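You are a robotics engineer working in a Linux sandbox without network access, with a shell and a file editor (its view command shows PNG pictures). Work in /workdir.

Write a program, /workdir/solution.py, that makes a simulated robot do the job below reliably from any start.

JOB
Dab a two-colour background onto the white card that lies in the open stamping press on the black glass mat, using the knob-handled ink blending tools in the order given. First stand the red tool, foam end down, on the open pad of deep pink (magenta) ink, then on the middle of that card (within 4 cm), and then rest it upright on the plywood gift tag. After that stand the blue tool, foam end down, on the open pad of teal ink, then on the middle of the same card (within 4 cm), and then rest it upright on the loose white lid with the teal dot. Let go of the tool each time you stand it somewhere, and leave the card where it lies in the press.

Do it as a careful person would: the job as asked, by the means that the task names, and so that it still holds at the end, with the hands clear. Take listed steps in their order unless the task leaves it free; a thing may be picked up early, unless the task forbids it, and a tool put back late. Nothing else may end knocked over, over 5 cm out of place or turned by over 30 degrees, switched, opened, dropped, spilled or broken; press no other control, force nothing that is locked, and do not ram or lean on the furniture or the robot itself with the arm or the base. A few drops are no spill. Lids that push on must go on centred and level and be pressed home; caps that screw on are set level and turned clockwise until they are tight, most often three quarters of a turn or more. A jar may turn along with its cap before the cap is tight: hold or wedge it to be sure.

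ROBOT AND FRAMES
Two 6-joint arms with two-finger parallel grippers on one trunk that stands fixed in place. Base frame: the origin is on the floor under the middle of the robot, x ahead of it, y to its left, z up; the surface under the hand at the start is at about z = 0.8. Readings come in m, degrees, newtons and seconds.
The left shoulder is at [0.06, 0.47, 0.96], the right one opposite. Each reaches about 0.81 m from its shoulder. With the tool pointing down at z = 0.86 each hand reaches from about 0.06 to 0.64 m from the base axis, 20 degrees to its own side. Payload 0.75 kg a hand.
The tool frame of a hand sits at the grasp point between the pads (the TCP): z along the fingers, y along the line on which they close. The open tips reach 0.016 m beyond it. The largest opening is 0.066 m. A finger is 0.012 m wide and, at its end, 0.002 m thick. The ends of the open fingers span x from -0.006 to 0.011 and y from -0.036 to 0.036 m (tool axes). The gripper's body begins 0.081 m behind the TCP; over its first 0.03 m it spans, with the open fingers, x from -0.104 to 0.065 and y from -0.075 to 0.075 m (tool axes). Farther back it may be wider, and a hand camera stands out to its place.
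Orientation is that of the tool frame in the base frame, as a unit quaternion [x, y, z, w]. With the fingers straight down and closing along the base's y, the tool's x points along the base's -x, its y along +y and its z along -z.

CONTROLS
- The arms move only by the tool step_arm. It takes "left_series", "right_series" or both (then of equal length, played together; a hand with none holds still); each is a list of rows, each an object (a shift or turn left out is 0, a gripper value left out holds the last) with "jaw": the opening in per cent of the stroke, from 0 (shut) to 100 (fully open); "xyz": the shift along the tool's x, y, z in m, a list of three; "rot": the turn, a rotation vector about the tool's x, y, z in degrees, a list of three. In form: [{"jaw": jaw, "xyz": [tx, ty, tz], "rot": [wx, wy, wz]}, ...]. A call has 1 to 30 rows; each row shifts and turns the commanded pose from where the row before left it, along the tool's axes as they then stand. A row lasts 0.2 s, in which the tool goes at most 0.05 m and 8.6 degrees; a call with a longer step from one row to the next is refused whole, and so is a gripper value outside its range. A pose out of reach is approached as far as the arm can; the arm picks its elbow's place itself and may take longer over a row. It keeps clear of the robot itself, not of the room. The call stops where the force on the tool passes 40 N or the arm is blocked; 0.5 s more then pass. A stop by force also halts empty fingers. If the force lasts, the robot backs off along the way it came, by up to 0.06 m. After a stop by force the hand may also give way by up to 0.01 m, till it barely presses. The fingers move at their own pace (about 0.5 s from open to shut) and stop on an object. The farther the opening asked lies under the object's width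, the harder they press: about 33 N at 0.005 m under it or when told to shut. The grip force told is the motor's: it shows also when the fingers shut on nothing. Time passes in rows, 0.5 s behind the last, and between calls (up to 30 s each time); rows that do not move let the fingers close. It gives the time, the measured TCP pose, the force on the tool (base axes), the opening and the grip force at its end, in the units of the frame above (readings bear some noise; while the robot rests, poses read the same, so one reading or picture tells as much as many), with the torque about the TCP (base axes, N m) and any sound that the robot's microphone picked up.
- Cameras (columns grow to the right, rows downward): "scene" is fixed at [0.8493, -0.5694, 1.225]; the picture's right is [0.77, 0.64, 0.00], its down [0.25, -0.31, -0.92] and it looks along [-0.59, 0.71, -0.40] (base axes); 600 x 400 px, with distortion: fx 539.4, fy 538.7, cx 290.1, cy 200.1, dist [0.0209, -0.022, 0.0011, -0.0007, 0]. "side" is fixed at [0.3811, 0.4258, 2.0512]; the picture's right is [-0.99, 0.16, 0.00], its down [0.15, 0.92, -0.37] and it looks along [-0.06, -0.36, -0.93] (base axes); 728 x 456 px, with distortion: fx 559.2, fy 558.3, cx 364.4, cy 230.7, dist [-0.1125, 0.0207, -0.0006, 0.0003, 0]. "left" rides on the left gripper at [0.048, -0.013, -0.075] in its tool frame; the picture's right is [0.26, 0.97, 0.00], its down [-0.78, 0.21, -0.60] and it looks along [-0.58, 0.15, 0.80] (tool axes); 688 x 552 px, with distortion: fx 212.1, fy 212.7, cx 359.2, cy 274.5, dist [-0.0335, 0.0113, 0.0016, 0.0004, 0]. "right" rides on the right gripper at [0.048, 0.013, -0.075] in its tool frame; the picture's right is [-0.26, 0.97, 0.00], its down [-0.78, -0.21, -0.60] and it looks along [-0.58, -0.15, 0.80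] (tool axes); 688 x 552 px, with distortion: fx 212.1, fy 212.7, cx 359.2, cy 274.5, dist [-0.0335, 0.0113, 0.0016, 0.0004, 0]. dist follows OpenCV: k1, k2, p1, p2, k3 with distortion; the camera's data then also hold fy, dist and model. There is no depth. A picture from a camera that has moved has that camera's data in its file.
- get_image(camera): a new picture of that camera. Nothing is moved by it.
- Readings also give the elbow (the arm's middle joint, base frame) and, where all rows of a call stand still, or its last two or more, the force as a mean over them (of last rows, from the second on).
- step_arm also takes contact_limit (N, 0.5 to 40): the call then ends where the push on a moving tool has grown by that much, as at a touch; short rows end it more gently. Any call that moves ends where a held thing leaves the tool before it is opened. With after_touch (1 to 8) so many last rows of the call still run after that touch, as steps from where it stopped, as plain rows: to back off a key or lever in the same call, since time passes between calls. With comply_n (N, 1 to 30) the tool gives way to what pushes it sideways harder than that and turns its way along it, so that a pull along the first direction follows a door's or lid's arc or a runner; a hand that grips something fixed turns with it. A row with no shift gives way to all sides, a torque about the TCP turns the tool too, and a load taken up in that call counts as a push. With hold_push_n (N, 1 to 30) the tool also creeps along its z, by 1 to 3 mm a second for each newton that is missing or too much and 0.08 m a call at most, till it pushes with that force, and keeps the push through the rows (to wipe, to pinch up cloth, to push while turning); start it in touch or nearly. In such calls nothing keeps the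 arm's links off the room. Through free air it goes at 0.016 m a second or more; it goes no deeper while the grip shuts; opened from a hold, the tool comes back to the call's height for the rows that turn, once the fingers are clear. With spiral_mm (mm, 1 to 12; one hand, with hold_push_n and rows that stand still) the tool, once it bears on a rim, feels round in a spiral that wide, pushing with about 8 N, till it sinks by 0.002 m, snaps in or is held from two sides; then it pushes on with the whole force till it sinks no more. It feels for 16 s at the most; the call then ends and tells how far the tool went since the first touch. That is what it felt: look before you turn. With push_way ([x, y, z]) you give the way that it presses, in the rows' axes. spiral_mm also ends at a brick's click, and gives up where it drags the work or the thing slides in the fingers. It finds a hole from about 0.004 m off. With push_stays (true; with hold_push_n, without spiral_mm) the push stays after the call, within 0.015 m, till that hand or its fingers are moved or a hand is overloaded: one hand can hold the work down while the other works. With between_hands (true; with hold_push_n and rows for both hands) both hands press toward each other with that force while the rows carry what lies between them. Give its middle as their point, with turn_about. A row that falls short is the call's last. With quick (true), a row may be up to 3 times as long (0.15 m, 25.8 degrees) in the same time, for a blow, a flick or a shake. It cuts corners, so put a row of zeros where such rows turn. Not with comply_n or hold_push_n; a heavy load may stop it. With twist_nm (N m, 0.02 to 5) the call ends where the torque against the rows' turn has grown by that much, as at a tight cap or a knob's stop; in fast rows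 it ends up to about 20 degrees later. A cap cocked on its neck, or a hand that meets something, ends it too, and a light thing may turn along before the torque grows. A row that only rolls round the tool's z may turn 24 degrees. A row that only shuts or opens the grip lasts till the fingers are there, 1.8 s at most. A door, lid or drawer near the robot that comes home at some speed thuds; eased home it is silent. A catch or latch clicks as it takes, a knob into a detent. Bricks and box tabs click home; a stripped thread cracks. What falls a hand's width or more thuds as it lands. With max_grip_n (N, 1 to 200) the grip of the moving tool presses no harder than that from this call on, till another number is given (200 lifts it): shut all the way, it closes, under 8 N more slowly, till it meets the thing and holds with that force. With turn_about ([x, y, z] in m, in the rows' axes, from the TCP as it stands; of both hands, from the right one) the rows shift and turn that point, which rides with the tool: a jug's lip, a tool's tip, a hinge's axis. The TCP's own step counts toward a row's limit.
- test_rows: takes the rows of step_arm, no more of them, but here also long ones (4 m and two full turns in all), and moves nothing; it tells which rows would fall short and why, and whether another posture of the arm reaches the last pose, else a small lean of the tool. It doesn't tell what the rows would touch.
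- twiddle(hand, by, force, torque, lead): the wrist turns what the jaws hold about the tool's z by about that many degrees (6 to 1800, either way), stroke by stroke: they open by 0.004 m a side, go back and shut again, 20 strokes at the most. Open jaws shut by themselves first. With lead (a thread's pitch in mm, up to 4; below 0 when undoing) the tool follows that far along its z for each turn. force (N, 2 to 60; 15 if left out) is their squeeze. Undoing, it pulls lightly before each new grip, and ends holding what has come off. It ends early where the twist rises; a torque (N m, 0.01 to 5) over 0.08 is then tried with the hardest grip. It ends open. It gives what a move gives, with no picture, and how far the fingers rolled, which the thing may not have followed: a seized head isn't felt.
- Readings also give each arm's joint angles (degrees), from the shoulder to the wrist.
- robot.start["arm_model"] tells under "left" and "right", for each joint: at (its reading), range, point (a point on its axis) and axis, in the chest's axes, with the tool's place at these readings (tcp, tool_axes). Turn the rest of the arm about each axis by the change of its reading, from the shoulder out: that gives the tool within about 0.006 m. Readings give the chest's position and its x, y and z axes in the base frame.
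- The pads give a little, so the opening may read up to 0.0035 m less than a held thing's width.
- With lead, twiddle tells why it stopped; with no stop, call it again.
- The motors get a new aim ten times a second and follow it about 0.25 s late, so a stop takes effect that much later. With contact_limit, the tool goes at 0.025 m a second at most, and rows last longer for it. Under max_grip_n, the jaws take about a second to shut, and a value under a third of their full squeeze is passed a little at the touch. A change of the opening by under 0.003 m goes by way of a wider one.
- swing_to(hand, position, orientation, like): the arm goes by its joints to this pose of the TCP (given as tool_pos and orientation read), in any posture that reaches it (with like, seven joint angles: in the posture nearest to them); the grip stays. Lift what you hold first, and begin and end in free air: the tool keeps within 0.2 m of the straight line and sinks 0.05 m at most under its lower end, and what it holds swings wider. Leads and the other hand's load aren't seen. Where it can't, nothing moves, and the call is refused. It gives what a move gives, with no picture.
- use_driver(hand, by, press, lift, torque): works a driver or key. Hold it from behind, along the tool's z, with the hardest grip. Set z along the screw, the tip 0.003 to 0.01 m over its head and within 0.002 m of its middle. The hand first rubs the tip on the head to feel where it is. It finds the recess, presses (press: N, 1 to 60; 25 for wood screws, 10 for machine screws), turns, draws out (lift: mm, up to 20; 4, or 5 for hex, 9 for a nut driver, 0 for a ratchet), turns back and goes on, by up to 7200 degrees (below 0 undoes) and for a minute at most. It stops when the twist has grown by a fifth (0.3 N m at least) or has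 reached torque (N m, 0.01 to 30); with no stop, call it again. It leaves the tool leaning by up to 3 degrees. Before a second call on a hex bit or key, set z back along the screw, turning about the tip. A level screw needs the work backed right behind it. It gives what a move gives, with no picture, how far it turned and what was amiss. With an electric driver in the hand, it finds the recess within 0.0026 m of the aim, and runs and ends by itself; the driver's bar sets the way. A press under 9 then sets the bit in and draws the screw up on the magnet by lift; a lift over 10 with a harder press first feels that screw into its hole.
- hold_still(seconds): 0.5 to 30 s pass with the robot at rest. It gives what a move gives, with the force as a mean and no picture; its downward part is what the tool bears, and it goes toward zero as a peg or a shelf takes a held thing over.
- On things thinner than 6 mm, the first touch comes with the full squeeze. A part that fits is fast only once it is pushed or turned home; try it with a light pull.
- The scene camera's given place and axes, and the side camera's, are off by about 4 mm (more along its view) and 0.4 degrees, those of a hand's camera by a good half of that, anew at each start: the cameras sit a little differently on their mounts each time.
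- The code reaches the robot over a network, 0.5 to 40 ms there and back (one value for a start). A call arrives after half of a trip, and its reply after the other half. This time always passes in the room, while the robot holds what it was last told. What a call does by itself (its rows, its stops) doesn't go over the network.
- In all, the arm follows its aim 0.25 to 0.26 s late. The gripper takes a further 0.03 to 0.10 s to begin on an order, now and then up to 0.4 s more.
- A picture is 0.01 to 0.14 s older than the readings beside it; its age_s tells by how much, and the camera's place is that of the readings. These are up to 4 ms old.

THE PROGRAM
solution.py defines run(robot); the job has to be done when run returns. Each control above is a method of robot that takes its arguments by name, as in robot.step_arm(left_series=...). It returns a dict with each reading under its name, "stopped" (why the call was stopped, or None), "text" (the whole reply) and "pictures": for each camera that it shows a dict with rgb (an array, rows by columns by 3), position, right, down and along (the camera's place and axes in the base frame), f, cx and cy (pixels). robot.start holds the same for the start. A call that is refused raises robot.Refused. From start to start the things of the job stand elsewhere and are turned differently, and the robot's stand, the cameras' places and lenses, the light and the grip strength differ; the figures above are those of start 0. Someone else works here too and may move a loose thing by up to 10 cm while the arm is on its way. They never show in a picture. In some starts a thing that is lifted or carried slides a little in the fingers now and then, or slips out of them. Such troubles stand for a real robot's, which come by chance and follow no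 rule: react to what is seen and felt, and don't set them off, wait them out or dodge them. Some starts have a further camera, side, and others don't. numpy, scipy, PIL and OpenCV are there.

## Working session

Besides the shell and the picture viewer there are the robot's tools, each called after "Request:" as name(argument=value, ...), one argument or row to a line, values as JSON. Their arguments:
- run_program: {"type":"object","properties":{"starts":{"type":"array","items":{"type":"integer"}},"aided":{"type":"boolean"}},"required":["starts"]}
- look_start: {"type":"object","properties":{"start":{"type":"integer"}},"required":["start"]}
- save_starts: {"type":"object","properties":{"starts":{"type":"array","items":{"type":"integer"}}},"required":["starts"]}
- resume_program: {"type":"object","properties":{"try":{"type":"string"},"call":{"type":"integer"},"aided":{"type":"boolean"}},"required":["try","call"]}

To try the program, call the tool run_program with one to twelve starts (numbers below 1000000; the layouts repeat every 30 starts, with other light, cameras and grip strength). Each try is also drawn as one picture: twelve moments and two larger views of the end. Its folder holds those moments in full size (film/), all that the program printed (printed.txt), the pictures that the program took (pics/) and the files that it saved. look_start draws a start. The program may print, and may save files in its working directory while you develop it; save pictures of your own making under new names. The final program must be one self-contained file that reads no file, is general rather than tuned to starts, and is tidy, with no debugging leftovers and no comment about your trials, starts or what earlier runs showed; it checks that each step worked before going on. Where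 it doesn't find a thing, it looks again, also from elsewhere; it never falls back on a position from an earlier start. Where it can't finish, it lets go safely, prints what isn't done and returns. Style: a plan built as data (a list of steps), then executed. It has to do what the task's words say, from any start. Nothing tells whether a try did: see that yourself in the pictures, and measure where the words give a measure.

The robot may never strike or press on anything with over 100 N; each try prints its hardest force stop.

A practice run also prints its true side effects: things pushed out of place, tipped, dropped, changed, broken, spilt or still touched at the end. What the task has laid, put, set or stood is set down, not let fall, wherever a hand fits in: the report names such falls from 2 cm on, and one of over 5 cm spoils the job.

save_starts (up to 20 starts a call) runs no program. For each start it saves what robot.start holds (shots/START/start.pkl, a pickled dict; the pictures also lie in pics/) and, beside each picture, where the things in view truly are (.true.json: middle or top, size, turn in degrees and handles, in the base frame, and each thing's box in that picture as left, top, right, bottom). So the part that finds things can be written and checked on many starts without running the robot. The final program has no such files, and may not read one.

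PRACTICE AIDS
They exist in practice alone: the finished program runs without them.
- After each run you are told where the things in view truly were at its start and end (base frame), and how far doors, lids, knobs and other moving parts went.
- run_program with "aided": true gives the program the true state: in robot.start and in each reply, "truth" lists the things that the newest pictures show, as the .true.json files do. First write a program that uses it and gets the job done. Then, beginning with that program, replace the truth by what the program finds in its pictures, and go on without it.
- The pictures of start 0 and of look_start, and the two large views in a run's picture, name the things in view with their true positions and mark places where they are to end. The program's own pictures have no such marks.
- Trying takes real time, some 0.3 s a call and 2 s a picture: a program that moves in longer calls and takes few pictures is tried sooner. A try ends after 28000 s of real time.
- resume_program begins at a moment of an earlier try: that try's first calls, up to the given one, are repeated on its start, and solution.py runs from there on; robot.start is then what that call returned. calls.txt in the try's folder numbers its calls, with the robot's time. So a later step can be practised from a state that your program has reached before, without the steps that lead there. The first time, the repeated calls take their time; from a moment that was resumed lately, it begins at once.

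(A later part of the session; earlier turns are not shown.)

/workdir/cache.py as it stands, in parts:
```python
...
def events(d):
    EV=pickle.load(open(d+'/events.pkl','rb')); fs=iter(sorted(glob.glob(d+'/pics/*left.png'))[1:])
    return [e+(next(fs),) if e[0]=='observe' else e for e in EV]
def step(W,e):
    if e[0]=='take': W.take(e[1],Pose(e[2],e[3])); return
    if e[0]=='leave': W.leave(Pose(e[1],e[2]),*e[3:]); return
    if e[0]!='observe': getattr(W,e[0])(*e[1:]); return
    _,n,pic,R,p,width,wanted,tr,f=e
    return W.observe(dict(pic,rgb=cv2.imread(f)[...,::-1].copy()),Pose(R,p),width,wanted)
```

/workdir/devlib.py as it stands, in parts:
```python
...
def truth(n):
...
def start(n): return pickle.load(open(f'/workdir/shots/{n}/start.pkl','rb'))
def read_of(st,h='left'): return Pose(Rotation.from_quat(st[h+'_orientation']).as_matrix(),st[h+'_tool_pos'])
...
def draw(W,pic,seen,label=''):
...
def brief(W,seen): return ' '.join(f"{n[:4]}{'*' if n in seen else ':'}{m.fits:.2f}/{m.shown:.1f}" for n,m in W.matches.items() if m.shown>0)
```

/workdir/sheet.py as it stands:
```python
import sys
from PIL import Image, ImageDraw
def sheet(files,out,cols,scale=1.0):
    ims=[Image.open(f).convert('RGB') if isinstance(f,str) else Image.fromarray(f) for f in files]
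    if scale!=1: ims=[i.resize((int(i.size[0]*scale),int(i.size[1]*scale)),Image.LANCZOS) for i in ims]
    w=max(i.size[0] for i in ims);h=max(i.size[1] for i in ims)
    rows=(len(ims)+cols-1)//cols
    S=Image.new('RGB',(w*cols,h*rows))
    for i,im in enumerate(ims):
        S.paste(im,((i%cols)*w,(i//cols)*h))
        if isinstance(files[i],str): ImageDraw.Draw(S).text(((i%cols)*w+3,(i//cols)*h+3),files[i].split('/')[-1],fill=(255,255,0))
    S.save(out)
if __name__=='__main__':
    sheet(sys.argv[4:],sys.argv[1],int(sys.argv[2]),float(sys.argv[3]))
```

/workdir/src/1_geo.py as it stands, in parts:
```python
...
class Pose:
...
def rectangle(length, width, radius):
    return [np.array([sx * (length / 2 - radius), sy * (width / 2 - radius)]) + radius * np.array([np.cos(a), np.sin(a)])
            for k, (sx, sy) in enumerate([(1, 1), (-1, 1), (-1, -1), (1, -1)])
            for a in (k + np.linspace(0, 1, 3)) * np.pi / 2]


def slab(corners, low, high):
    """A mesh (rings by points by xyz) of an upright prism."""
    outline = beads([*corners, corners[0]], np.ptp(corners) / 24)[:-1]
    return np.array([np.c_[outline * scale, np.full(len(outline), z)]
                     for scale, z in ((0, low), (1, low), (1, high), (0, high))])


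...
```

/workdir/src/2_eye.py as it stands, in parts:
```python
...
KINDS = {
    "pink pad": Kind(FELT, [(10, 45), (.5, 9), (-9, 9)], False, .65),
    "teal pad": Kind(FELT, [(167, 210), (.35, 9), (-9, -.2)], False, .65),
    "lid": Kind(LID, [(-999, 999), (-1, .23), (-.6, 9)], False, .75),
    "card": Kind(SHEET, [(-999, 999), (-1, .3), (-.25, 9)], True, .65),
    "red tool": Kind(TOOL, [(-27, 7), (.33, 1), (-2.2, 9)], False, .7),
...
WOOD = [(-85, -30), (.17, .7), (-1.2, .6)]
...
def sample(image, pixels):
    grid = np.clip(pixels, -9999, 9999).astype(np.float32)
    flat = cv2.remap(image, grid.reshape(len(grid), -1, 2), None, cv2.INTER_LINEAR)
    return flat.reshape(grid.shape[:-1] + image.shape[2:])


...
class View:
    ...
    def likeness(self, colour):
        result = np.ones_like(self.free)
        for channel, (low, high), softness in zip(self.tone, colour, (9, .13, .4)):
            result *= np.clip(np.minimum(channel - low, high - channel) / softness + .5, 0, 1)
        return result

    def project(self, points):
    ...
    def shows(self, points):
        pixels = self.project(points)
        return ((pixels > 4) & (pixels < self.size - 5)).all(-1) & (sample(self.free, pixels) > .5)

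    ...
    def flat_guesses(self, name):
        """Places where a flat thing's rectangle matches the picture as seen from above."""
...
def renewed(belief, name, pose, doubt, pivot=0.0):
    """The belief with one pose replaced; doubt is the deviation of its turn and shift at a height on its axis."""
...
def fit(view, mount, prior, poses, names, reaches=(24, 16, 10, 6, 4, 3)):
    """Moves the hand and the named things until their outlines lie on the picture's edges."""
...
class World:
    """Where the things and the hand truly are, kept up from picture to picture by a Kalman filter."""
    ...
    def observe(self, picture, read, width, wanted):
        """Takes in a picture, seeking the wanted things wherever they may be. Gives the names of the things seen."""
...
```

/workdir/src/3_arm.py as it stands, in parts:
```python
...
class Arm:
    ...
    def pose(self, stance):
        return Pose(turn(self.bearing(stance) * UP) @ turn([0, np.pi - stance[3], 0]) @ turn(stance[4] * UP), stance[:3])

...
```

```bash
cd /workdir; cat cache.py devlib.py t5.py; head -40 runs/015_start20/trace.txt | cut -c1-220
```

```text
# caches the World before every look of a run, for quick offline experiments
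from devlib import *
import sys,copy,os
def events(d):
    EV=pickle.load(open(d+'/events.pkl','rb')); fs=iter(sorted(glob.glob(d+'/pics/*left.png'))[1:])
    return [e+(next(fs),) if e[0]=='observe' else e for e in EV]
def step(W,e):
    if e[0]=='take': W.take(e[1],Pose(e[2],e[3])); return
    if e[0]=='leave': W.leave(Pose(e[1],e[2]),*e[3:]); return
    if e[0]!='observe': getattr(W,e[0])(*e[1:]); return
    _,n,pic,R,p,width,wanted,tr,f=e
    return W.observe(dict(pic,rgb=cv2.imread(f)[...,::-1].copy()),Pose(R,p),width,wanted)
import json,glob,pickle,time,warnings
exec(open('/workdir/src/1_geo.py').read()+open('/workdir/src/2_eye.py').read()+open('/workdir/src/3_arm.py').read())
from sheet import sheet
np.set_printoptions(suppress=True,linewidth=220,precision=1)
def load(f):
    d=json.load(open(f[:-4]+'.json')); d['rgb']=cv2.imread(f)[...,::-1].copy(); return d
def truth(n):
    T={}
    for f in glob.glob(f'/workdir/shots/{n if n<40 else n%30}/pics/*.true.json'):
        for t in json.load(open(f))['things']: T[(t['name'],tuple(t['centre']))]=t
    T=list(T.values()); N={'pink ink pad':'pink pad','teal ink pad':'teal pad','teal ink pad lid':'lid','plywood gift tag':'tag','scrap paper sheet':'card'}
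    out={N[t['name']]:np.array(t['centre']) for t in T if t['name'] in N}
    if 'card' not in out and 'card panel' in [t['name'] for t in T]: out['card']=np.array([t for t in T if t['name']=='card panel'][0]['centre'])+[.031,-.022,0]
    b,r=sorted([np.array(t['centre']) for t in T if 'blending' in t['name']],key=lambda p:p[0]); out['blue tool'],out['red tool']=b,r
    return out
def start(n): return pickle.load(open(f'/workdir/shots/{n}/start.pkl','rb'))
def read_of(st,h='left'): return Pose(Rotation.from_quat(st[h+'_orientation']).as_matrix(),st[h+'_tool_pos'])
def cam_of(p): return Pose(Rotation.from_matrix(np.array([p['right'],p['down'],p['along']]).T).as_matrix(),p['position'])
def draw(W,pic,seen,label=''):
    v=W.view; im=np.array(pic['rgb']).copy(); v.pose=W['hand']@W.mount
    im[(v.free>0)&(cv2.erode(v.free,np.ones((3,3)))==0)]=(255,255,0)
    for n in KINDS:
        if n in W:
            P=W['hand']@W.in_hand if n==W.held else W[n]
            for a in v.project(v.outline(P(KINDS[n].mesh))[0]).round().astype(int):
                if (a>=0).all() and (a<v.size-1).all(): im[a[1]:a[1]+2,a[0]:a[0]+2]=(0,255,0) if n in seen else (255,0,0)
    cv2.putText(im,label,(5,330),0,.6,(255,255,255),2)
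    return im[:340]
def brief(W,seen): return ' '.join(f"{n[:4]}{'*' if n in seen else ':'}{m.fits:.2f}/{m.shown:.1f}" for n,m in W.matches.items() if m.shown>0)
# replays whole runs with a variant (python code in argv[1]) and reports errors of the held tool against each place
from cache import *
import collections
exec(sys.argv[1]); rows=collections.defaultdict(list); fits=collections.defaultdict(list)
for d in sys.argv[2:]:
    E=events(d); W=World(Pose(E[0][3],E[0][4])); T=truth(int(d.split('start')[1]))
    for i,e in enumerate(E):
        seen=step(W,e)
        if e[0]!='observe': continue
        for n,m in W.matches.items():
            if m.shown>.5: fits[n].append(m.fits)
        if W.held: fits['held '+W.held].append(W.grip_match)
        if W.held and e[6][0] not in TOOLS:
            place=e[6][0]; tt=sorted([t for t in e[7] if 'blending' in t['name']],key=lambda t:np.linalg.norm(t['centre']-W[W.held].p))[0]
            rel=(W[W.held](.0355*UP)-W[place].p)-(np.array(tt['centre'])-[*T[place][:2],TABLE])
            rows[place+(' '+W.held if place=='card' else '')].append((W.tilt(W.held)/DEG-tt.get('tilt',0),*rel*1000))
print(sys.argv[1][:150])
for k,r in rows.items(): r=np.array(r); print(f'  {k:15s} mean',r.mean(0),'rms',np.sqrt((r**2).mean(0)),'max',abs(r).max(0))
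print('  ',' '.join(f'{k}: {np.mean(v):.2f}/{np.percentile(v,5):.2f}' for k,v in fits.items()))
[  2   3.4] == survey pink pad teal pad lid card red tool blue tool tag
[  3   4.7] go [0.357, 0.173, 1.04] [5. 0.] err [ 1.3 -1.4 -1.2] [0.1 0.1] e 72 F [5.5, -3.5, -3.4] w 0.066
[  4   4.7] look [-1.6 -4.5 -0.5] [-1.9  0.9  1.1] pink*1.00/1.0 teal*0.99/1.0 card*0.71/0.7 red *0.90/0.9 blue*1.00/1.0 
[  5   9.5] go [0.413, 0.116, 1.04] [30.  0.] err [-1.3 -0.4 -3.2] [-0.5  0.1] e 77 F [1.9, -0.6, 6.4] w 0.066
[  6   9.5] look [-2.3 -3.1 -0.4] [-2.7 -0.8  5.7] pink*1.00/1.0 card*0.89/0.3 red *0.96/1.0 lid*1.00/0.8 tag*0.97/1.0 
[  6   9.5] == stand red tool pink pad
[  6   9.5] FAULT (0, 'tool', 0.07, 0.06)
[  6   9.5] == pick_up red tool pink pad
[  7  13.7] go [0.554, 0.261, 0.924] [26.2  1.7] err [-0.4 -0.8 -0.6] [-0.1  0.3] e 78 F [-15.2, 5.2, 0.1] w 0.066
[  8  13.7] look [-0.9 -3.4  0.2] [ 1.2 -0.8  5.6] pink*1.00/0.5 red *1.00/0.9 
[  9  15.9] go [0.48, 0.207, 0.924] [26.7 -2.2] err [0.6 0.6 1.2] [0.4 0.1] e 90 F [15.7, -7.2, -2.4] w 0.066
[ 10  15.9] look [-1.2 -2.8 -0. ] [ 0.6 -1.3  6.7] pink*1.00/1.0 lid:1.00/0.1 red *1.00/1.0 tag*1.00/0.9 
[ 11  18.2] go [0.505, 0.194, 0.875] [27.  -0.9] err [-0.2  0.9  0.4] [-0.2 -0.2] e 86 F [-12.0, 6.1, 3.7] w 0.066
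[ 12  18.2] look [-1.4 -2.7 -0.3] [ 0.4 -1.8  5.5] pink*1.00/0.7 red *1.00/1.0 tag*1.00/0.2 
[ 13  20.2] go [0.516, 0.188, 0.855] [27.  -0.4] err [ 0.6  1.9 -0.2] [0.  0.1] e 84 F [-12.0, 8.2, 3.0] w 0.066
[ 14  20.2] look [-1.3 -2.3 -0.3] [ 0.2 -2.2  5.5] pink*0.97/0.7 red *0.98/1.0 
[ 15  22.1] jaws (50, 42, 35, 0) 0.02 32.9
[ 16  23.9] go [0.517, 0.189, 0.879] [27.1 -0.4] err [-0.2 -0.6 -2. ] [-0.3 -0.2] e 82 F [-0.3, -0.4, -9.6] w 0.02
[ 17  23.9] look [-1.2 -2.7 -0.2] [ 0.4 -2.3  6. ] pink*0.99/1.0 card:0.20/0.2 tag*1.00/0.3 HELD 0.97 knob [ 3.8 -0.5 -2.4] axis 29 tilt [-1.   0.7] footz 0.8245 TRUE z 0.8235 tilt 1
[ 17  23.9] FAULT (0, 'place', -0.06, -0.07)
[ 17  23.9] == hover pink pad
[ 18  27.3] go [0.415, 0.01, 0.905] [25.9 -2.5] err [-0.1  1.3 -1.7] [-0.1 -0.1] e 66 F [-9.9, 16.3, -1.2] w 0.02
[ 19  27.3] look [-2.8 -2.9  0.3] [-2.9 -1.7  4.4] pink*0.96/1.0 lid*1.00/0.8 card*0.99/0.2 tag*0.96/0.5 HELD 1.00 knob [ 3.  -0.  -0.9] axis 29 tilt [0.7 1. ] footz 0.8479 TRUE z 0.8485 tilt 2
[ 20  30.3] go [0.511, 0.145, 0.907] [25.4  2.1] err [ 1.3 -0.6  2.1] [ 0.4 -0. ] e 73 F [16.3, -12.2, -3.5] w 0.02
[ 21  30.3] look [-1.5 -3.1  0.5] [-0.3 -1.3  6. ] pink*0.98/1.0 tag*1.00/1.0 HELD 0.95 knob [ 3.3 -0.  -2.3] axis 29 tilt [-0.7 -0.8] footz 0.8567 TRUE z 0.8555 tilt 2
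[ 22  32.7] go [0.489, 0.065, 0.885] [25.8 -0.9] err [-0.3 -0.3 -0.8] [-0.   0.2] e 64 F [2.7, -2.6, 5.5] w 0.02
[ 23  32.7] look [-2.1 -2.9  0.7] [-1.4 -2.7  3.7] pink*0.97/0.8 lid*1.00/0.3 tag*0.99/1.0 HELD 0.95 knob [ 3.6  0.3 -2.3] axis 29 tilt [0.  0.6] footz 0.8289 TRUE z 0.8295 tilt 1
[ 24  34.4] go [0.49, 0.066, 0.878] [25.4  0.4] err [0.5 0.3 1.2] [ 0.1 -0.4] e 64 F [-12.7, 10.9, 1.6] w 0.02
[ 25  36.1] go [0.49, 0.066, 0.869] [25.4  0.4] err [ 1.8 -0.7  3.6] [0.5 0.3] e 64 F [4.8, -5.1, 9.5] w 0.02
[ 26  36.1] look [-1.9 -2.8  0.6] [-1.6 -2.9  4. ] pink*0.97/0.8 lid*1.00/0.3 tag*0.99/0.7 HELD 0.93 knob [ 3.5  0.4 -2.2] axis 29 tilt [0.1 0.1] footz 0.8179 TRUE z 0.8185 tilt 1
[ 26  36.1] == let_go
[ 27  38.3] jaws (42, 60, 100) 0.066 0.0
[ 28  40.6] go [0.469, 0.088, 0.939] [25.4  0.9] err [0.1 0.4 0.8] [ 0.1 -0.1] e 69 F [15.7, -13.8, -2.9] w 0.066
[ 29  40.6] look [-1.9 -3.3  0.6] [-1.6 -1.9  4.8] pink*0.87/1.0 lid*1.00/0.5 card*0.91/0.3 red *0.95/1.0 tag*0.99/1.0 
[ 29  40.6] == stand red tool card
[ 29  40.6] == pick_up red tool card
[ 30  44.8] go [0.436, 0.116, 0.901] [66.3 -0.9] err [-0.4 -1.3 -0.3] [-0.1 -0.3] e 113 F [2.6, -1.4, 7.1] w 0.066
[ 31  44.8] look [-3.5 -2.2 -2.7] [-9.1 -5.3  7.7] pink*0.74/1.0 lid*0.93/0.3 card*0.51/1.0 red *0.92/1.0 tag*0.97/1.0 
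[ 32  46.4] go [0.447, 0.122, 0.898] [66.   1.2] err [ 1.3 -0.4  1.5] [-0.1  0.2] e 112 F [-8.1, 5.7, 6.4] w 0.066
[ 33  46.4] look [-3.2 -2.6 -2. ] [-6.9 -3.7  7.8] pink*0.71/1.0 lid*0.96/0.3 card*0.53/1.0 red *0.91/1.0 tag*0.97/1.0 
```

```bash
cd /workdir; python - <<'E'
import cv2,glob,numpy as np
fs=sorted(glob.glob('runs/015_start20/pics/*left.png'))
a=cv2.imread(fs[1])[:340];b=cv2.imread(fs[2])[:340]
s=cv2.imread(glob.glob('shots/20/pics/*scene.png')[0]); sd=cv2.imread(glob.glob('shots/20/pics/*side.png')[0])
def fitw(i): return cv2.resize(i,(688,int(i.shape[0]*688/i.shape[1])))[:430]
def pad(i): return np.vstack([i,np.zeros((430-i.shape[0],688,3),np.uint8)])
cv2.imwrite('v/a.png',np.vstack([np.hstack([a,b]),np.hstack([pad(fitw(s)),pad(fitw(sd))])]))
E
```

```text
(no output)
```

View /workdir/v/a.png

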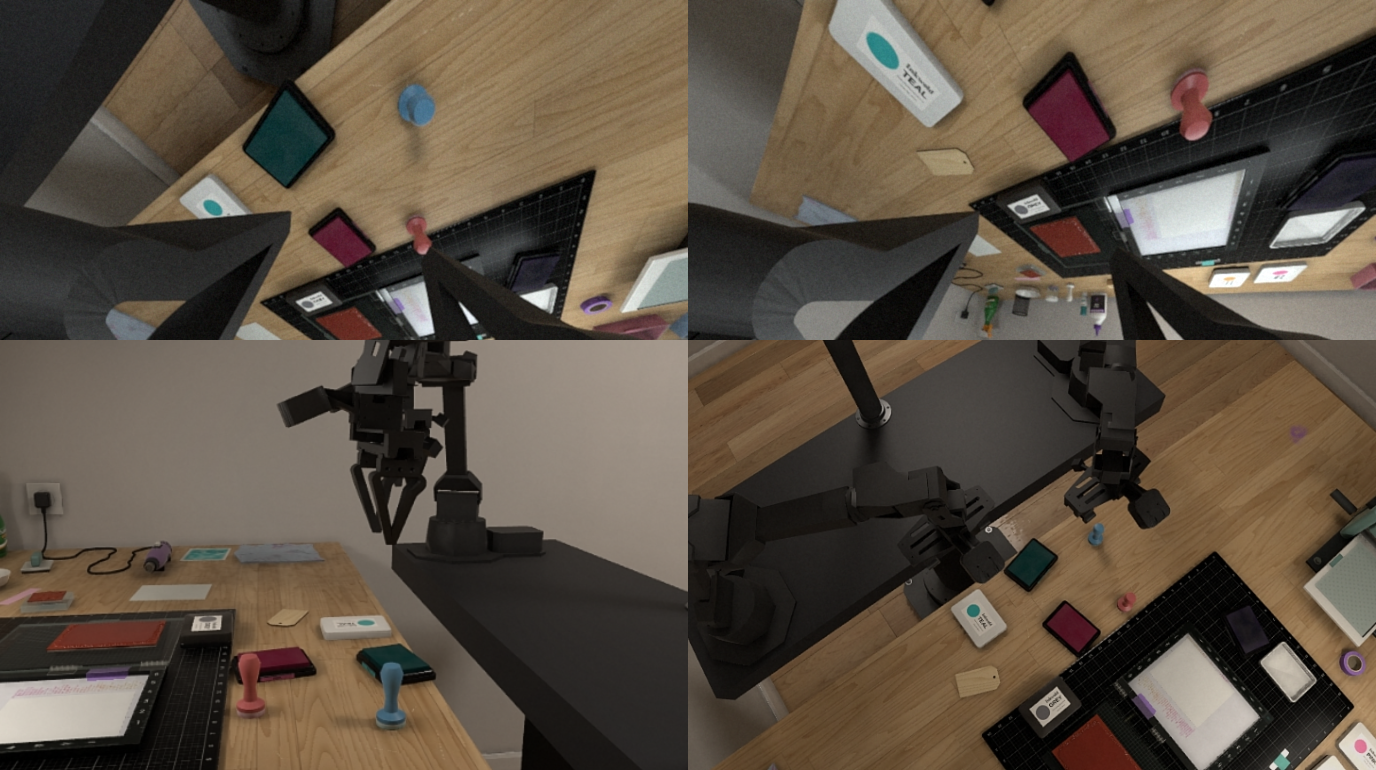

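```bash
cd /workdir; cat > t7.py <<'E'
# dark share around every card candidate in survey pictures + start pictures
from cache import *
from multiprocessing import Pool
RING=np.vstack([slab(rectangle(.217+2*m,.165+2*m,.01),0,.005)[2] for m in (.015,.03)])
def cands(W,T):
    v=W.view; out=[]
    for g in list(v.flat_guesses('card')):
        v.pose=W['hand']@W.mount
        tr=renewed(W.belief,'card',g,[1e-3,1e-3,.3,.03,.03,3e-4])
        r,m=fit(v,W.mount,tr,tr.poses,['card']+[n for n in KINDS if n in W and n!='card' and W.matches[n].fits>.8])
        P=r.poses['card']; pts=P(RING); sh=v.shows(pts)
        l=sample(v.tone[2],v.project(pts))[sh]
        if m['card'].fits>.4 and sh.any(): out.append((np.linalg.norm((P.p-T['card'])[:2])<.07,m['card'].fits,m['card'].shown,(l<-.5).mean(),(l<-.8).mean(),np.linalg.norm(P.p-v.pose.p)))
    return out
def one(a):
    cv2.setNumThreads(1); out=[]
    if isinstance(a,str):
        E=events(a); W=World(Pose(E[0][3],E[0][4])); T=truth(int(a.split('start')[1]))
        for e in E[:3]:
            if e[0]!='observe': break
            step(W,e[:6]+(tuple(k for k in KINDS if k!='card'),)+e[7:]); out+=[(a[5:],)+o for o in cands(W,T)]
    else:
        n,h=a; st=start(n); W=World(read_of(st,h)); W.observe(st['pictures'][h],read_of(st,h),.066,[k for k in KINDS if k!='card']); out+=[(f'{n}{h[0]}',)+o for o in cands(W,truth(n))]
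    return out
if __name__=='__main__':
    R=sum(Pool(2).map(one,sorted(glob.glob('runs/01[2-5]*'))+[(n,h) for n in range(40) for h in('left','right')]),[])
    pickle.dump(R,open('v/t7.pkl','wb'))
    np.set_printoptions(precision=2)
    ok=np.array([r[2:] for r in R if r[1] and r[2]>.65 and r[3]>.65]); print(len(ok)); print(np.percentile(ok,[0,5,25,50,100],axis=0))
    for r in R:
        if not r[1] and r[3]>.5: print(r[0],np.array(r[2:]))
E
OMP_NUM_THREADS=1 python t7.py
```

```text
57
[[0.73 0.67 0.49 0.17 0.35]
 [0.8  0.69 0.58 0.31 0.4 ]
 [0.88 0.77 0.7  0.38 0.45]
 [0.92 0.86 0.76 0.44 0.49]
 [1.   1.   0.88 0.64 0.61]]
012_start0 [0.45 0.65 0.53 0.47 0.59]
012_start1 [0.45 0.84 0.17 0.1  0.7 ]
012_start1 [0.66 0.51 0.2  0.14 0.64]
012_start2 [0.43 0.56 0.54 0.44 0.61]
012_start2 [0.42 1.   0.1  0.06 0.62]
013_start10 [0.5  0.71 0.14 0.05 0.71]
013_start3 [0.46 0.63 0.51 0.38 0.6 ]
013_start4 [0.47 1.   0.08 0.05 0.97]
013_start5 [0.66 0.51 0.21 0.17 0.68]
013_start6 [0.45 1.   0.11 0.09 0.96]
013_start6 [0.42 0.8  0.21 0.21 0.56]
013_start7 [0.46 0.78 0.18 0.07 0.76]
013_start7 [0.41 0.57 0.5  0.21 0.66]
013_start8 [0.58 0.51 0.32 0.17 0.75]
013_start8 [0.42 0.67 0.53 0.33 0.63]
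013_start9 [0.65 0.51 0.2  0.16 0.73]
013_start9 [0.41 0.55 0.55 0.42 0.61]
014_start11 [0.63 0.53 0.22 0.16 0.69]
014_start13 [0.64 0.53 0.22 0.15 0.68]
014_start13 [0.48 0.51 0.56 0.42 0.64]
014_start14 [0.54 0.7  0.25 0.11 0.72]
014_start15 [0.55 0.56 0.26 0.17 0.68]
014_start15 [0.46 1.   0.12 0.08 0.6 ]
014_start15 [0.47 0.71 0.32 0.28 0.53]
014_start18 [0.43 1.   0.22 0.06 0.79]
014_start18 [0.44 1.   0.33 0.2  0.69]
014_start5 [0.66 0.53 0.22 0.16 0.68]
015_start17 [0.6  0.53 0.26 0.07 0.73]
015_start17 [0.43 0.57 0.53 0.48 0.59]
015_start19 [0.6  0.54 0.19 0.13 0.71]
015_start19 [0.42 1.   0.1  0.06 0.65]
015_start19 [0.48 0.71 0.1  0.1  0.6 ]
015_start20 [0.57 0.64 0.19 0.1  0.75]
015_start20 [0.42 0.59 0.55 0.46 0.67]
015_start20 [0.47 1.   0.48 0.2  0.44]
1l [0.51 1.   0.18 0.17 0.77]
2l [0.43 1.   0.28 0.23 0.64]
2r [0.69 0.57 0.71 0.63 0.45]
4l [0.46 0.93 0.36 0.31 0.5 ]
4r [0.47 0.71 0.21 0.15 0.44]
5l [0.54 1.   0.37 0.29 0.68]
6r [0.61 0.61 0.63 0.53 0.45]
7l [0.48 1.   0.3  0.16 0.73]
7l [0.54 0.95 0.47 0.42 0.39]
7r [0.61 0.56 0.06 0.02 0.64]
8l [0.5  1.   0.35 0.28 0.68]
8l [0.59 0.73 0.4  0.35 0.62]
8r [0.44 1.   0.56 0.43 0.58]
9r [0.52 1.   0.59 0.46 0.61]
10l [0.51 1.   0.37 0.29 0.68]
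11l [0.49 1.   0.39 0.33 0.53]
12l [0.53 1.   0.34 0.3  0.72]
12r [0.56 0.59 0.54 0.45 0.51]
13l [0.67 0.51 0.48 0.27 0.57]
14l [0.51 1.   0.38 0.3  0.65]
14r [0.6  0.6  0.41 0.33 0.44]
14r [0.68 0.51 0.02 0.02 0.62]
15l [0.51 1.   0.37 0.32 0.69]
16l [0.45 1.   0.58 0.54 0.71]
18l [0.55 1.   0.37 0.3  0.68]
18l [0.45 1.   0.47 0.19 0.64]
20l [0.4  1.   0.38 0.28 0.65]
21l [0.54 0.73 0.43 0.35 0.52]
21r [0.52 1.   0.51 0.33 0.57]
23l [0.49 1.   0.33 0.3  0.67]
24l [0.54 0.77 0.36 0.29 0.6 ]
25l [0.55 1.   0.46 0.43 0.73]
25l [0.61 0.68 0.51 0.43 0.72]
27l [0.51 1.   0.34 0.26 0.72]
28r [0.52 0.72 0.28 0.24 0.27]
29l [0.45 1.   0.22 0.11 0.66]
30l [0.46 1.   0.49 0.45 0.62]
31l [0.48 1.   0.34 0.3  0.72]
32l [0.45 1.   0.34 0.31 0.62]
32r [0.53 0.62 0.58 0.47 0.43]
33l [0.49 0.85 0.35 0.31 0.6 ]
33r [0.41 1.   0.57 0.41 0.49]
34r [0.56 0.56 0.56 0.48 0.33]
35l [0.53 1.   0.41 0.33 0.62]
36l [0.52 0.85 0.35 0.27 0.54]
36r [0.71 0.63 0.67 0.61 0.47]
37l [0.47 1.   0.38 0.32 0.54]
37r [0.49 0.67 0.29 0.26 0.38]
37r [0.4  0.79 0.39 0.33 0.32]
```

```bash
cd /workdir; sed -i 's/(l<-.8).mean(),/sample(v.likeness(WOOD),v.project(pts))[sh].mean(),/; s/if not r\[1\] and r\[3\]>.5/if not r[1] and r[3]>.45 and r[2]>.56/' t7.py; OMP_NUM_THREADS=1 python t7.py; python - <<'E'
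import sys; sys.argv=['x']
from cache import *
d='runs/015_start20'; E=events(d); W=World(Pose(E[0][3],E[0][4])); s=step(W,E[0]); print(brief(W,s)); print(W['card'].p if 'card' in W else None, np.linalg.norm(W['card'].p-W.view.pose.p))
import t7
pts=W['card'](t7.RING); v=W.view; sh=v.shows(pts); print(sample(v.likeness(WOOD),v.project(pts))[sh].mean()*100)
cv2.imwrite('v/a.png',draw(W,dict(rgb=cv2.imread(E[0][-1])[...,::-1]),s)[...,::-1])
E
```

```text
57
[[0.73 0.67 0.49 0.   0.35]
 [0.8  0.69 0.58 0.   0.4 ]
 [0.88 0.77 0.7  0.   0.45]
 [0.92 0.86 0.76 0.   0.49]
 [1.   1.   0.88 0.   0.61]]
012_start0 [0.67 0.46 0.17 0.94 0.76]
012_start0 [0.83 0.49 0.66 0.33 0.51]
012_start1 [0.66 0.51 0.2  0.94 0.64]
012_start1 [0.61 0.49 0.38 0.34 0.19]
012_start2 [0.64 0.5  0.23 0.91 0.73]
013_start10 [0.57 0.48 0.49 0.47 0.53]
013_start3 [0.62 0.46 0.16 0.71 0.73]
013_start4 [0.64 0.46 0.19 0.81 0.46]
013_start5 [0.66 0.51 0.21 0.88 0.68]
013_start5 [0.61 0.45 0.07 0.75 0.27]
013_start8 [0.58 0.51 0.32 0.68 0.75]
013_start9 [0.65 0.51 0.2  0.89 0.73]
014_start11 [0.63 0.53 0.22 0.89 0.69]
014_start13 [0.64 0.53 0.22 0.92 0.68]
014_start18 [0.67 0.49 0.16 0.9  0.69]
014_start5 [0.66 0.53 0.22 0.89 0.68]
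015_start16 [0.69 0.49 0.22 0.9  0.73]
015_start17 [0.6  0.53 0.26 0.81 0.73]
015_start19 [0.6  0.54 0.19 0.92 0.71]
015_start20 [0.57 0.64 0.19 0.92 0.75]
2r [0.69 0.57 0.71 0.04 0.45]
6r [0.61 0.61 0.63 0.08 0.45]
7r [0.61 0.56 0.06 0.98 0.64]
8l [0.59 0.73 0.4  0.18 0.62]
9r [0.71 0.49 0.01 0.99 0.61]
12r [0.76 0.47 0.02 0.98 0.61]
12r [0.56 0.59 0.54 0.13 0.51]
13l [0.67 0.51 0.48 0.   0.57]
14r [0.6  0.6  0.41 0.4  0.44]
14r [0.68 0.51 0.02 0.98 0.62]
23r [0.74 0.49 0.02 0.98 0.61]
25l [0.61 0.68 0.51 0.18 0.72]
27r [0.74 0.48 0.05 0.97 0.65]
34r [0.56 0.56 0.56 0.34 0.33]
35r [0.69 0.49 0.06 0.96 0.59]
36r [0.71 0.63 0.67 0.07 0.47]
37r [0.71 0.5  0.08 0.93 0.54]
pink*1.00/1.0 teal*0.99/1.0 card*0.70/0.7 red *0.90/0.9 blue*1.00/1.0
[ 0.6 -0.4  0.8] 0.7543571767946033
91.860634
```

```bash
cd /workdir; grep -n "STOPPED" runs/015_start16/trace.txt | head; awk 'NR>=28 && NR<=75' runs/015_start16/trace.txt | cut -c1-170
```

```text
59:[ 54  64.7] STOPPED stopped in row 4 (left hand): the force on the tool passed its limit at 40 N (the readings are from after the stop); the commanded pose is now the measured one
[ 25  39.9] go [0.42, 0.158, 0.97] [-30.3   0.6] err [-9.9  9.1  0.7] [0.2 0. ] e 24 F [21.9, -18.4, 2.8] w 0.0659
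[ 26  39.9] look [-0.2 -1.  -0.1] [ 1.1 -2.   3.9] pink*0.98/0.5 teal*1.00/0.6 card*0.51/0.6 blue*0.96/1.0 red *0.74/1.0 
[ 26  39.9] == stand red tool pink pad
[ 26  39.9] == pick_up red tool pink pad
[ 27  43.5] go [0.461, 0.116, 0.896] [-0.9  6.7] err [-0.4  0.3 -6.2] [-0.4 -0. ] e 48 F [11.1, -10.4, 3.3] w 0.0659
[ 28  43.5] look [-0.8  0.4 -0.2] [ 0.9 -1.7  4.6] pink*0.98/0.6 teal*0.91/0.3 lid*1.00/0.2 card*0.63/0.5 red *1.00/1.0 
[ 29  45.8] go [0.461, 0.117, 0.84] [-0.2  6.6] err [ 1.6 -0.7  6. ] [0.4 0.3] e 53 F [2.4, -1.0, 3.8] w 0.0659
[ 30  45.8] look [-0.8  0.3  0. ] [-0.1 -2.2  4.6] pink*0.98/0.5 card*0.57/0.4 red *0.96/1.0 
[ 31  46.8] jaws (65,) 0.0429 0.1
[ 32  48.6] go [0.461, 0.117, 0.816] [-0.3  6.6] err [ 2.2 -0.5  7.3] [ 1.2 -0. ] e 55 F [3.1, -2.8, 13.2] w 0.0429
[ 33  48.6] look [-1.1  0.1 -0.1] [-0.4 -2.   4.5] pink*0.94/0.4 card:0.47/0.2 red *1.00/1.0 
[ 34  50.0] go [0.461, 0.117, 0.816] [-0.6  6.3] err [ 2.4 -0.9  7.2] [ 0.5 -0. ] e 54 F [-15.5, 14.6, 5.9] w 0.0429
[ 35  50.0] look [-1.2 -0.  -0.1] [-0.7 -1.8  4.5] pink*0.94/0.4 card:0.59/0.2 red *1.00/1.0 
[ 36  51.5] go [0.462, 0.117, 0.816] [-0.8  6.3] err [ 2.5 -1.5  6.9] [0.8 0. ] e 54 F [6.0, -3.3, 17.6] w 0.0429
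[ 37  51.5] look [-1.4 -0.1 -0.1] [-0.8 -1.6  4.6] pink*0.94/0.4 card:0.63/0.2 red *0.98/1.0 
[ 38  53.0] go [0.461, 0.118, 0.816] [-0.9  6.3] err [ 2.5 -1.7  6.9] [ 0.9 -0.2] e 54 F [7.6, -5.0, 19.1] w 0.0429
[ 39  53.0] look [-1.4 -0.1 -0.1] [-0.7 -1.5  4.7] pink*0.94/0.4 card:0.64/0.2 red *0.98/1.0 
[ 40  54.5] go [0.461, 0.118, 0.816] [-1.   6.2] err [ 2.3 -1.4  6.9] [ 0.9 -0.2] e 54 F [4.7, -2.9, 22.2] w 0.0429
[ 41  54.5] look [-1.3 -0.3 -0.1] [-0.7 -1.4  4.7] pink*0.94/0.4 card:0.61/0.2 red *1.00/1.0 
[ 42  56.0] go [0.461, 0.117, 0.816] [-1.1  6.2] err [ 2.2 -1.6  6.8] [0.4 0.1] e 53 F [-14.0, 15.0, 18.6] w 0.0429
[ 43  56.0] look [-1.4 -0.4 -0.1] [-0.7 -1.4  5.1] pink*0.94/0.4 card:0.61/0.2 red *0.98/1.0 
[ 44  57.4] go [0.462, 0.117, 0.816] [-1.2  6.3] err [ 2.4 -1.9  7. ] [1.  0.3] e 53 F [0.5, 0.3, 28.6] w 0.0429
[ 45  57.4] look [-1.3 -0.5  0. ] [-0.9 -1.2  5. ] pink*0.97/0.4 card:0.44/0.2 red *0.98/1.0 
[ 46  58.9] go [0.462, 0.117, 0.816] [-1.2  6.3] err [ 2.1 -1.8  6.8] [ 0.9 -0.3] e 53 F [2.7, -1.0, 32.0] w 0.0429
[ 47  58.9] look [-1.3 -0.6 -0.1] [-0.9 -1.2  5. ] pink*0.94/0.4 card:0.61/0.2 red *0.98/1.0 
[ 48  60.4] go [0.462, 0.117, 0.816] [-1.3  6.2] err [ 1.9 -1.6  6.7] [ 0.9 -0.2] e 53 F [0.9, 0.3, 32.5] w 0.0429
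[ 49  60.4] look [-1.2 -0.6 -0. ] [-0.9 -1.1  5. ] pink*0.94/0.4 card:0.58/0.2 red *1.00/1.0 
[ 50  61.9] go [0.462, 0.117, 0.816] [-1.3  6.2] err [ 1.8 -1.4  6.5] [ 0.8 -0.3] e 53 F [1.7, -0.1, 37.2] w 0.0429
[ 51  61.9] look [-1.1 -0.7  0. ] [-0.8 -1.4  5.2] pink*0.97/0.4 card:0.63/0.2 red *0.98/1.0 
[ 52  63.4] go [0.462, 0.118, 0.816] [-1.3  6.2] err [ 1.7 -1.4  6.8] [ 0.8 -0.2] e 53 F [-4.5, 4.8, 38.1] w 0.0429
[ 53  63.4] look [-1.  -0.8  0.1] [-0.6 -1.5  5.2] pink*0.97/0.4 card:0.59/0.2 red *0.98/1.0 
[ 54  64.7] STOPPED stopped in row 4 (left hand): the force on the tool passed its limit at 40 N (the readings are from after the stop); the commanded pose is now the mea
[ 54  64.7] !! Setback in pick_up stopped in row 4 (left hand): the force on the tool passed its limit at 40 N (the readings are from after the stop); the commanded pose 
[ 54  64.7] !! Setback in stand stopped in row 4 (left hand): the force on the tool passed its limit at 40 N (the readings are from after the stop); the commanded pose is
[ 54  64.7] == recover
[ 55  66.6] jaws (100, 100) 0.0659 0.1
[ 57  70.5] go [0.464, 0.115, 0.943] [-0.2  6.2] err [-2.5  2.9 -7.7] [-1.5 -0.1] e 41 F [2.0, -2.2, -6.7] w 0.0659
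[ 58  70.5] look [-0.7 -0.4  0.2] [ 0.5 -1.   0.5] pink*0.56/0.7 teal*0.94/0.4 lid*1.00/0.5 card*0.74/0.6 red *0.91/1.0 
[ 58  70.5] == stand red tool pink pad
[ 58  70.5] == pick_up red tool pink pad
[ 59  72.5] go [0.462, 0.116, 0.903] [-0.8  6.3] err [ -8.5   4.5 -50.7] [-6.   0.6] e 46 F [5.3, -2.9, 5.7] w 0.0659
[ 60  72.5] look [-0.5  0.   0.7] [ 1.2 -1.   2.9] pink*0.89/0.3 teal*1.00/0.3 card*0.53/0.4 red *0.82/1.0 
[ 61  74.9] go [0.461, 0.118, 0.901] [-0.3  6.2] err [ -5.9   5.6 -44.4] [-4.7 -0. ] e 49 F [-0.2, -0.3, 4.0] w 0.0659
[ 62  74.9] look [-0.6 -0.1  0.8] [ 1.4 -0.7  4.4] pink*0.97/0.4 teal*1.00/0.3 card*0.55/0.5 red *0.86/1.0 
[ 63  77.2] go [0.461, 0.117, 0.9] [-0.5  5.9] err [ -3.3   3.5 -33.5] [-3.7  0.1] e 48 F [4.8, -3.6, 6.4] w 0.0659
[ 64  77.2] look [-0.7 -0.   0.7] [ 1.4 -0.4  3.9] pink*1.00/0.4 teal*1.00/0.3 card*0.58/0.5 red *0.98/1.0 
[ 65  79.4] go [0.461, 0.118, 0.9] [-0.5  5.9] err [ -3.4   2.5 -25.6] [-2.6 -0.2] e 49 F [2.6, -2.4, 5.7] w 0.0659
[ 66  79.4] look [-0.5 -0.   0.6] [ 1.4 -0.3  4.1] pink*1.00/0.5 teal*1.00/0.3 lid*1.00/0.1 card*0.63/0.5 red *0.96/1.0 
```

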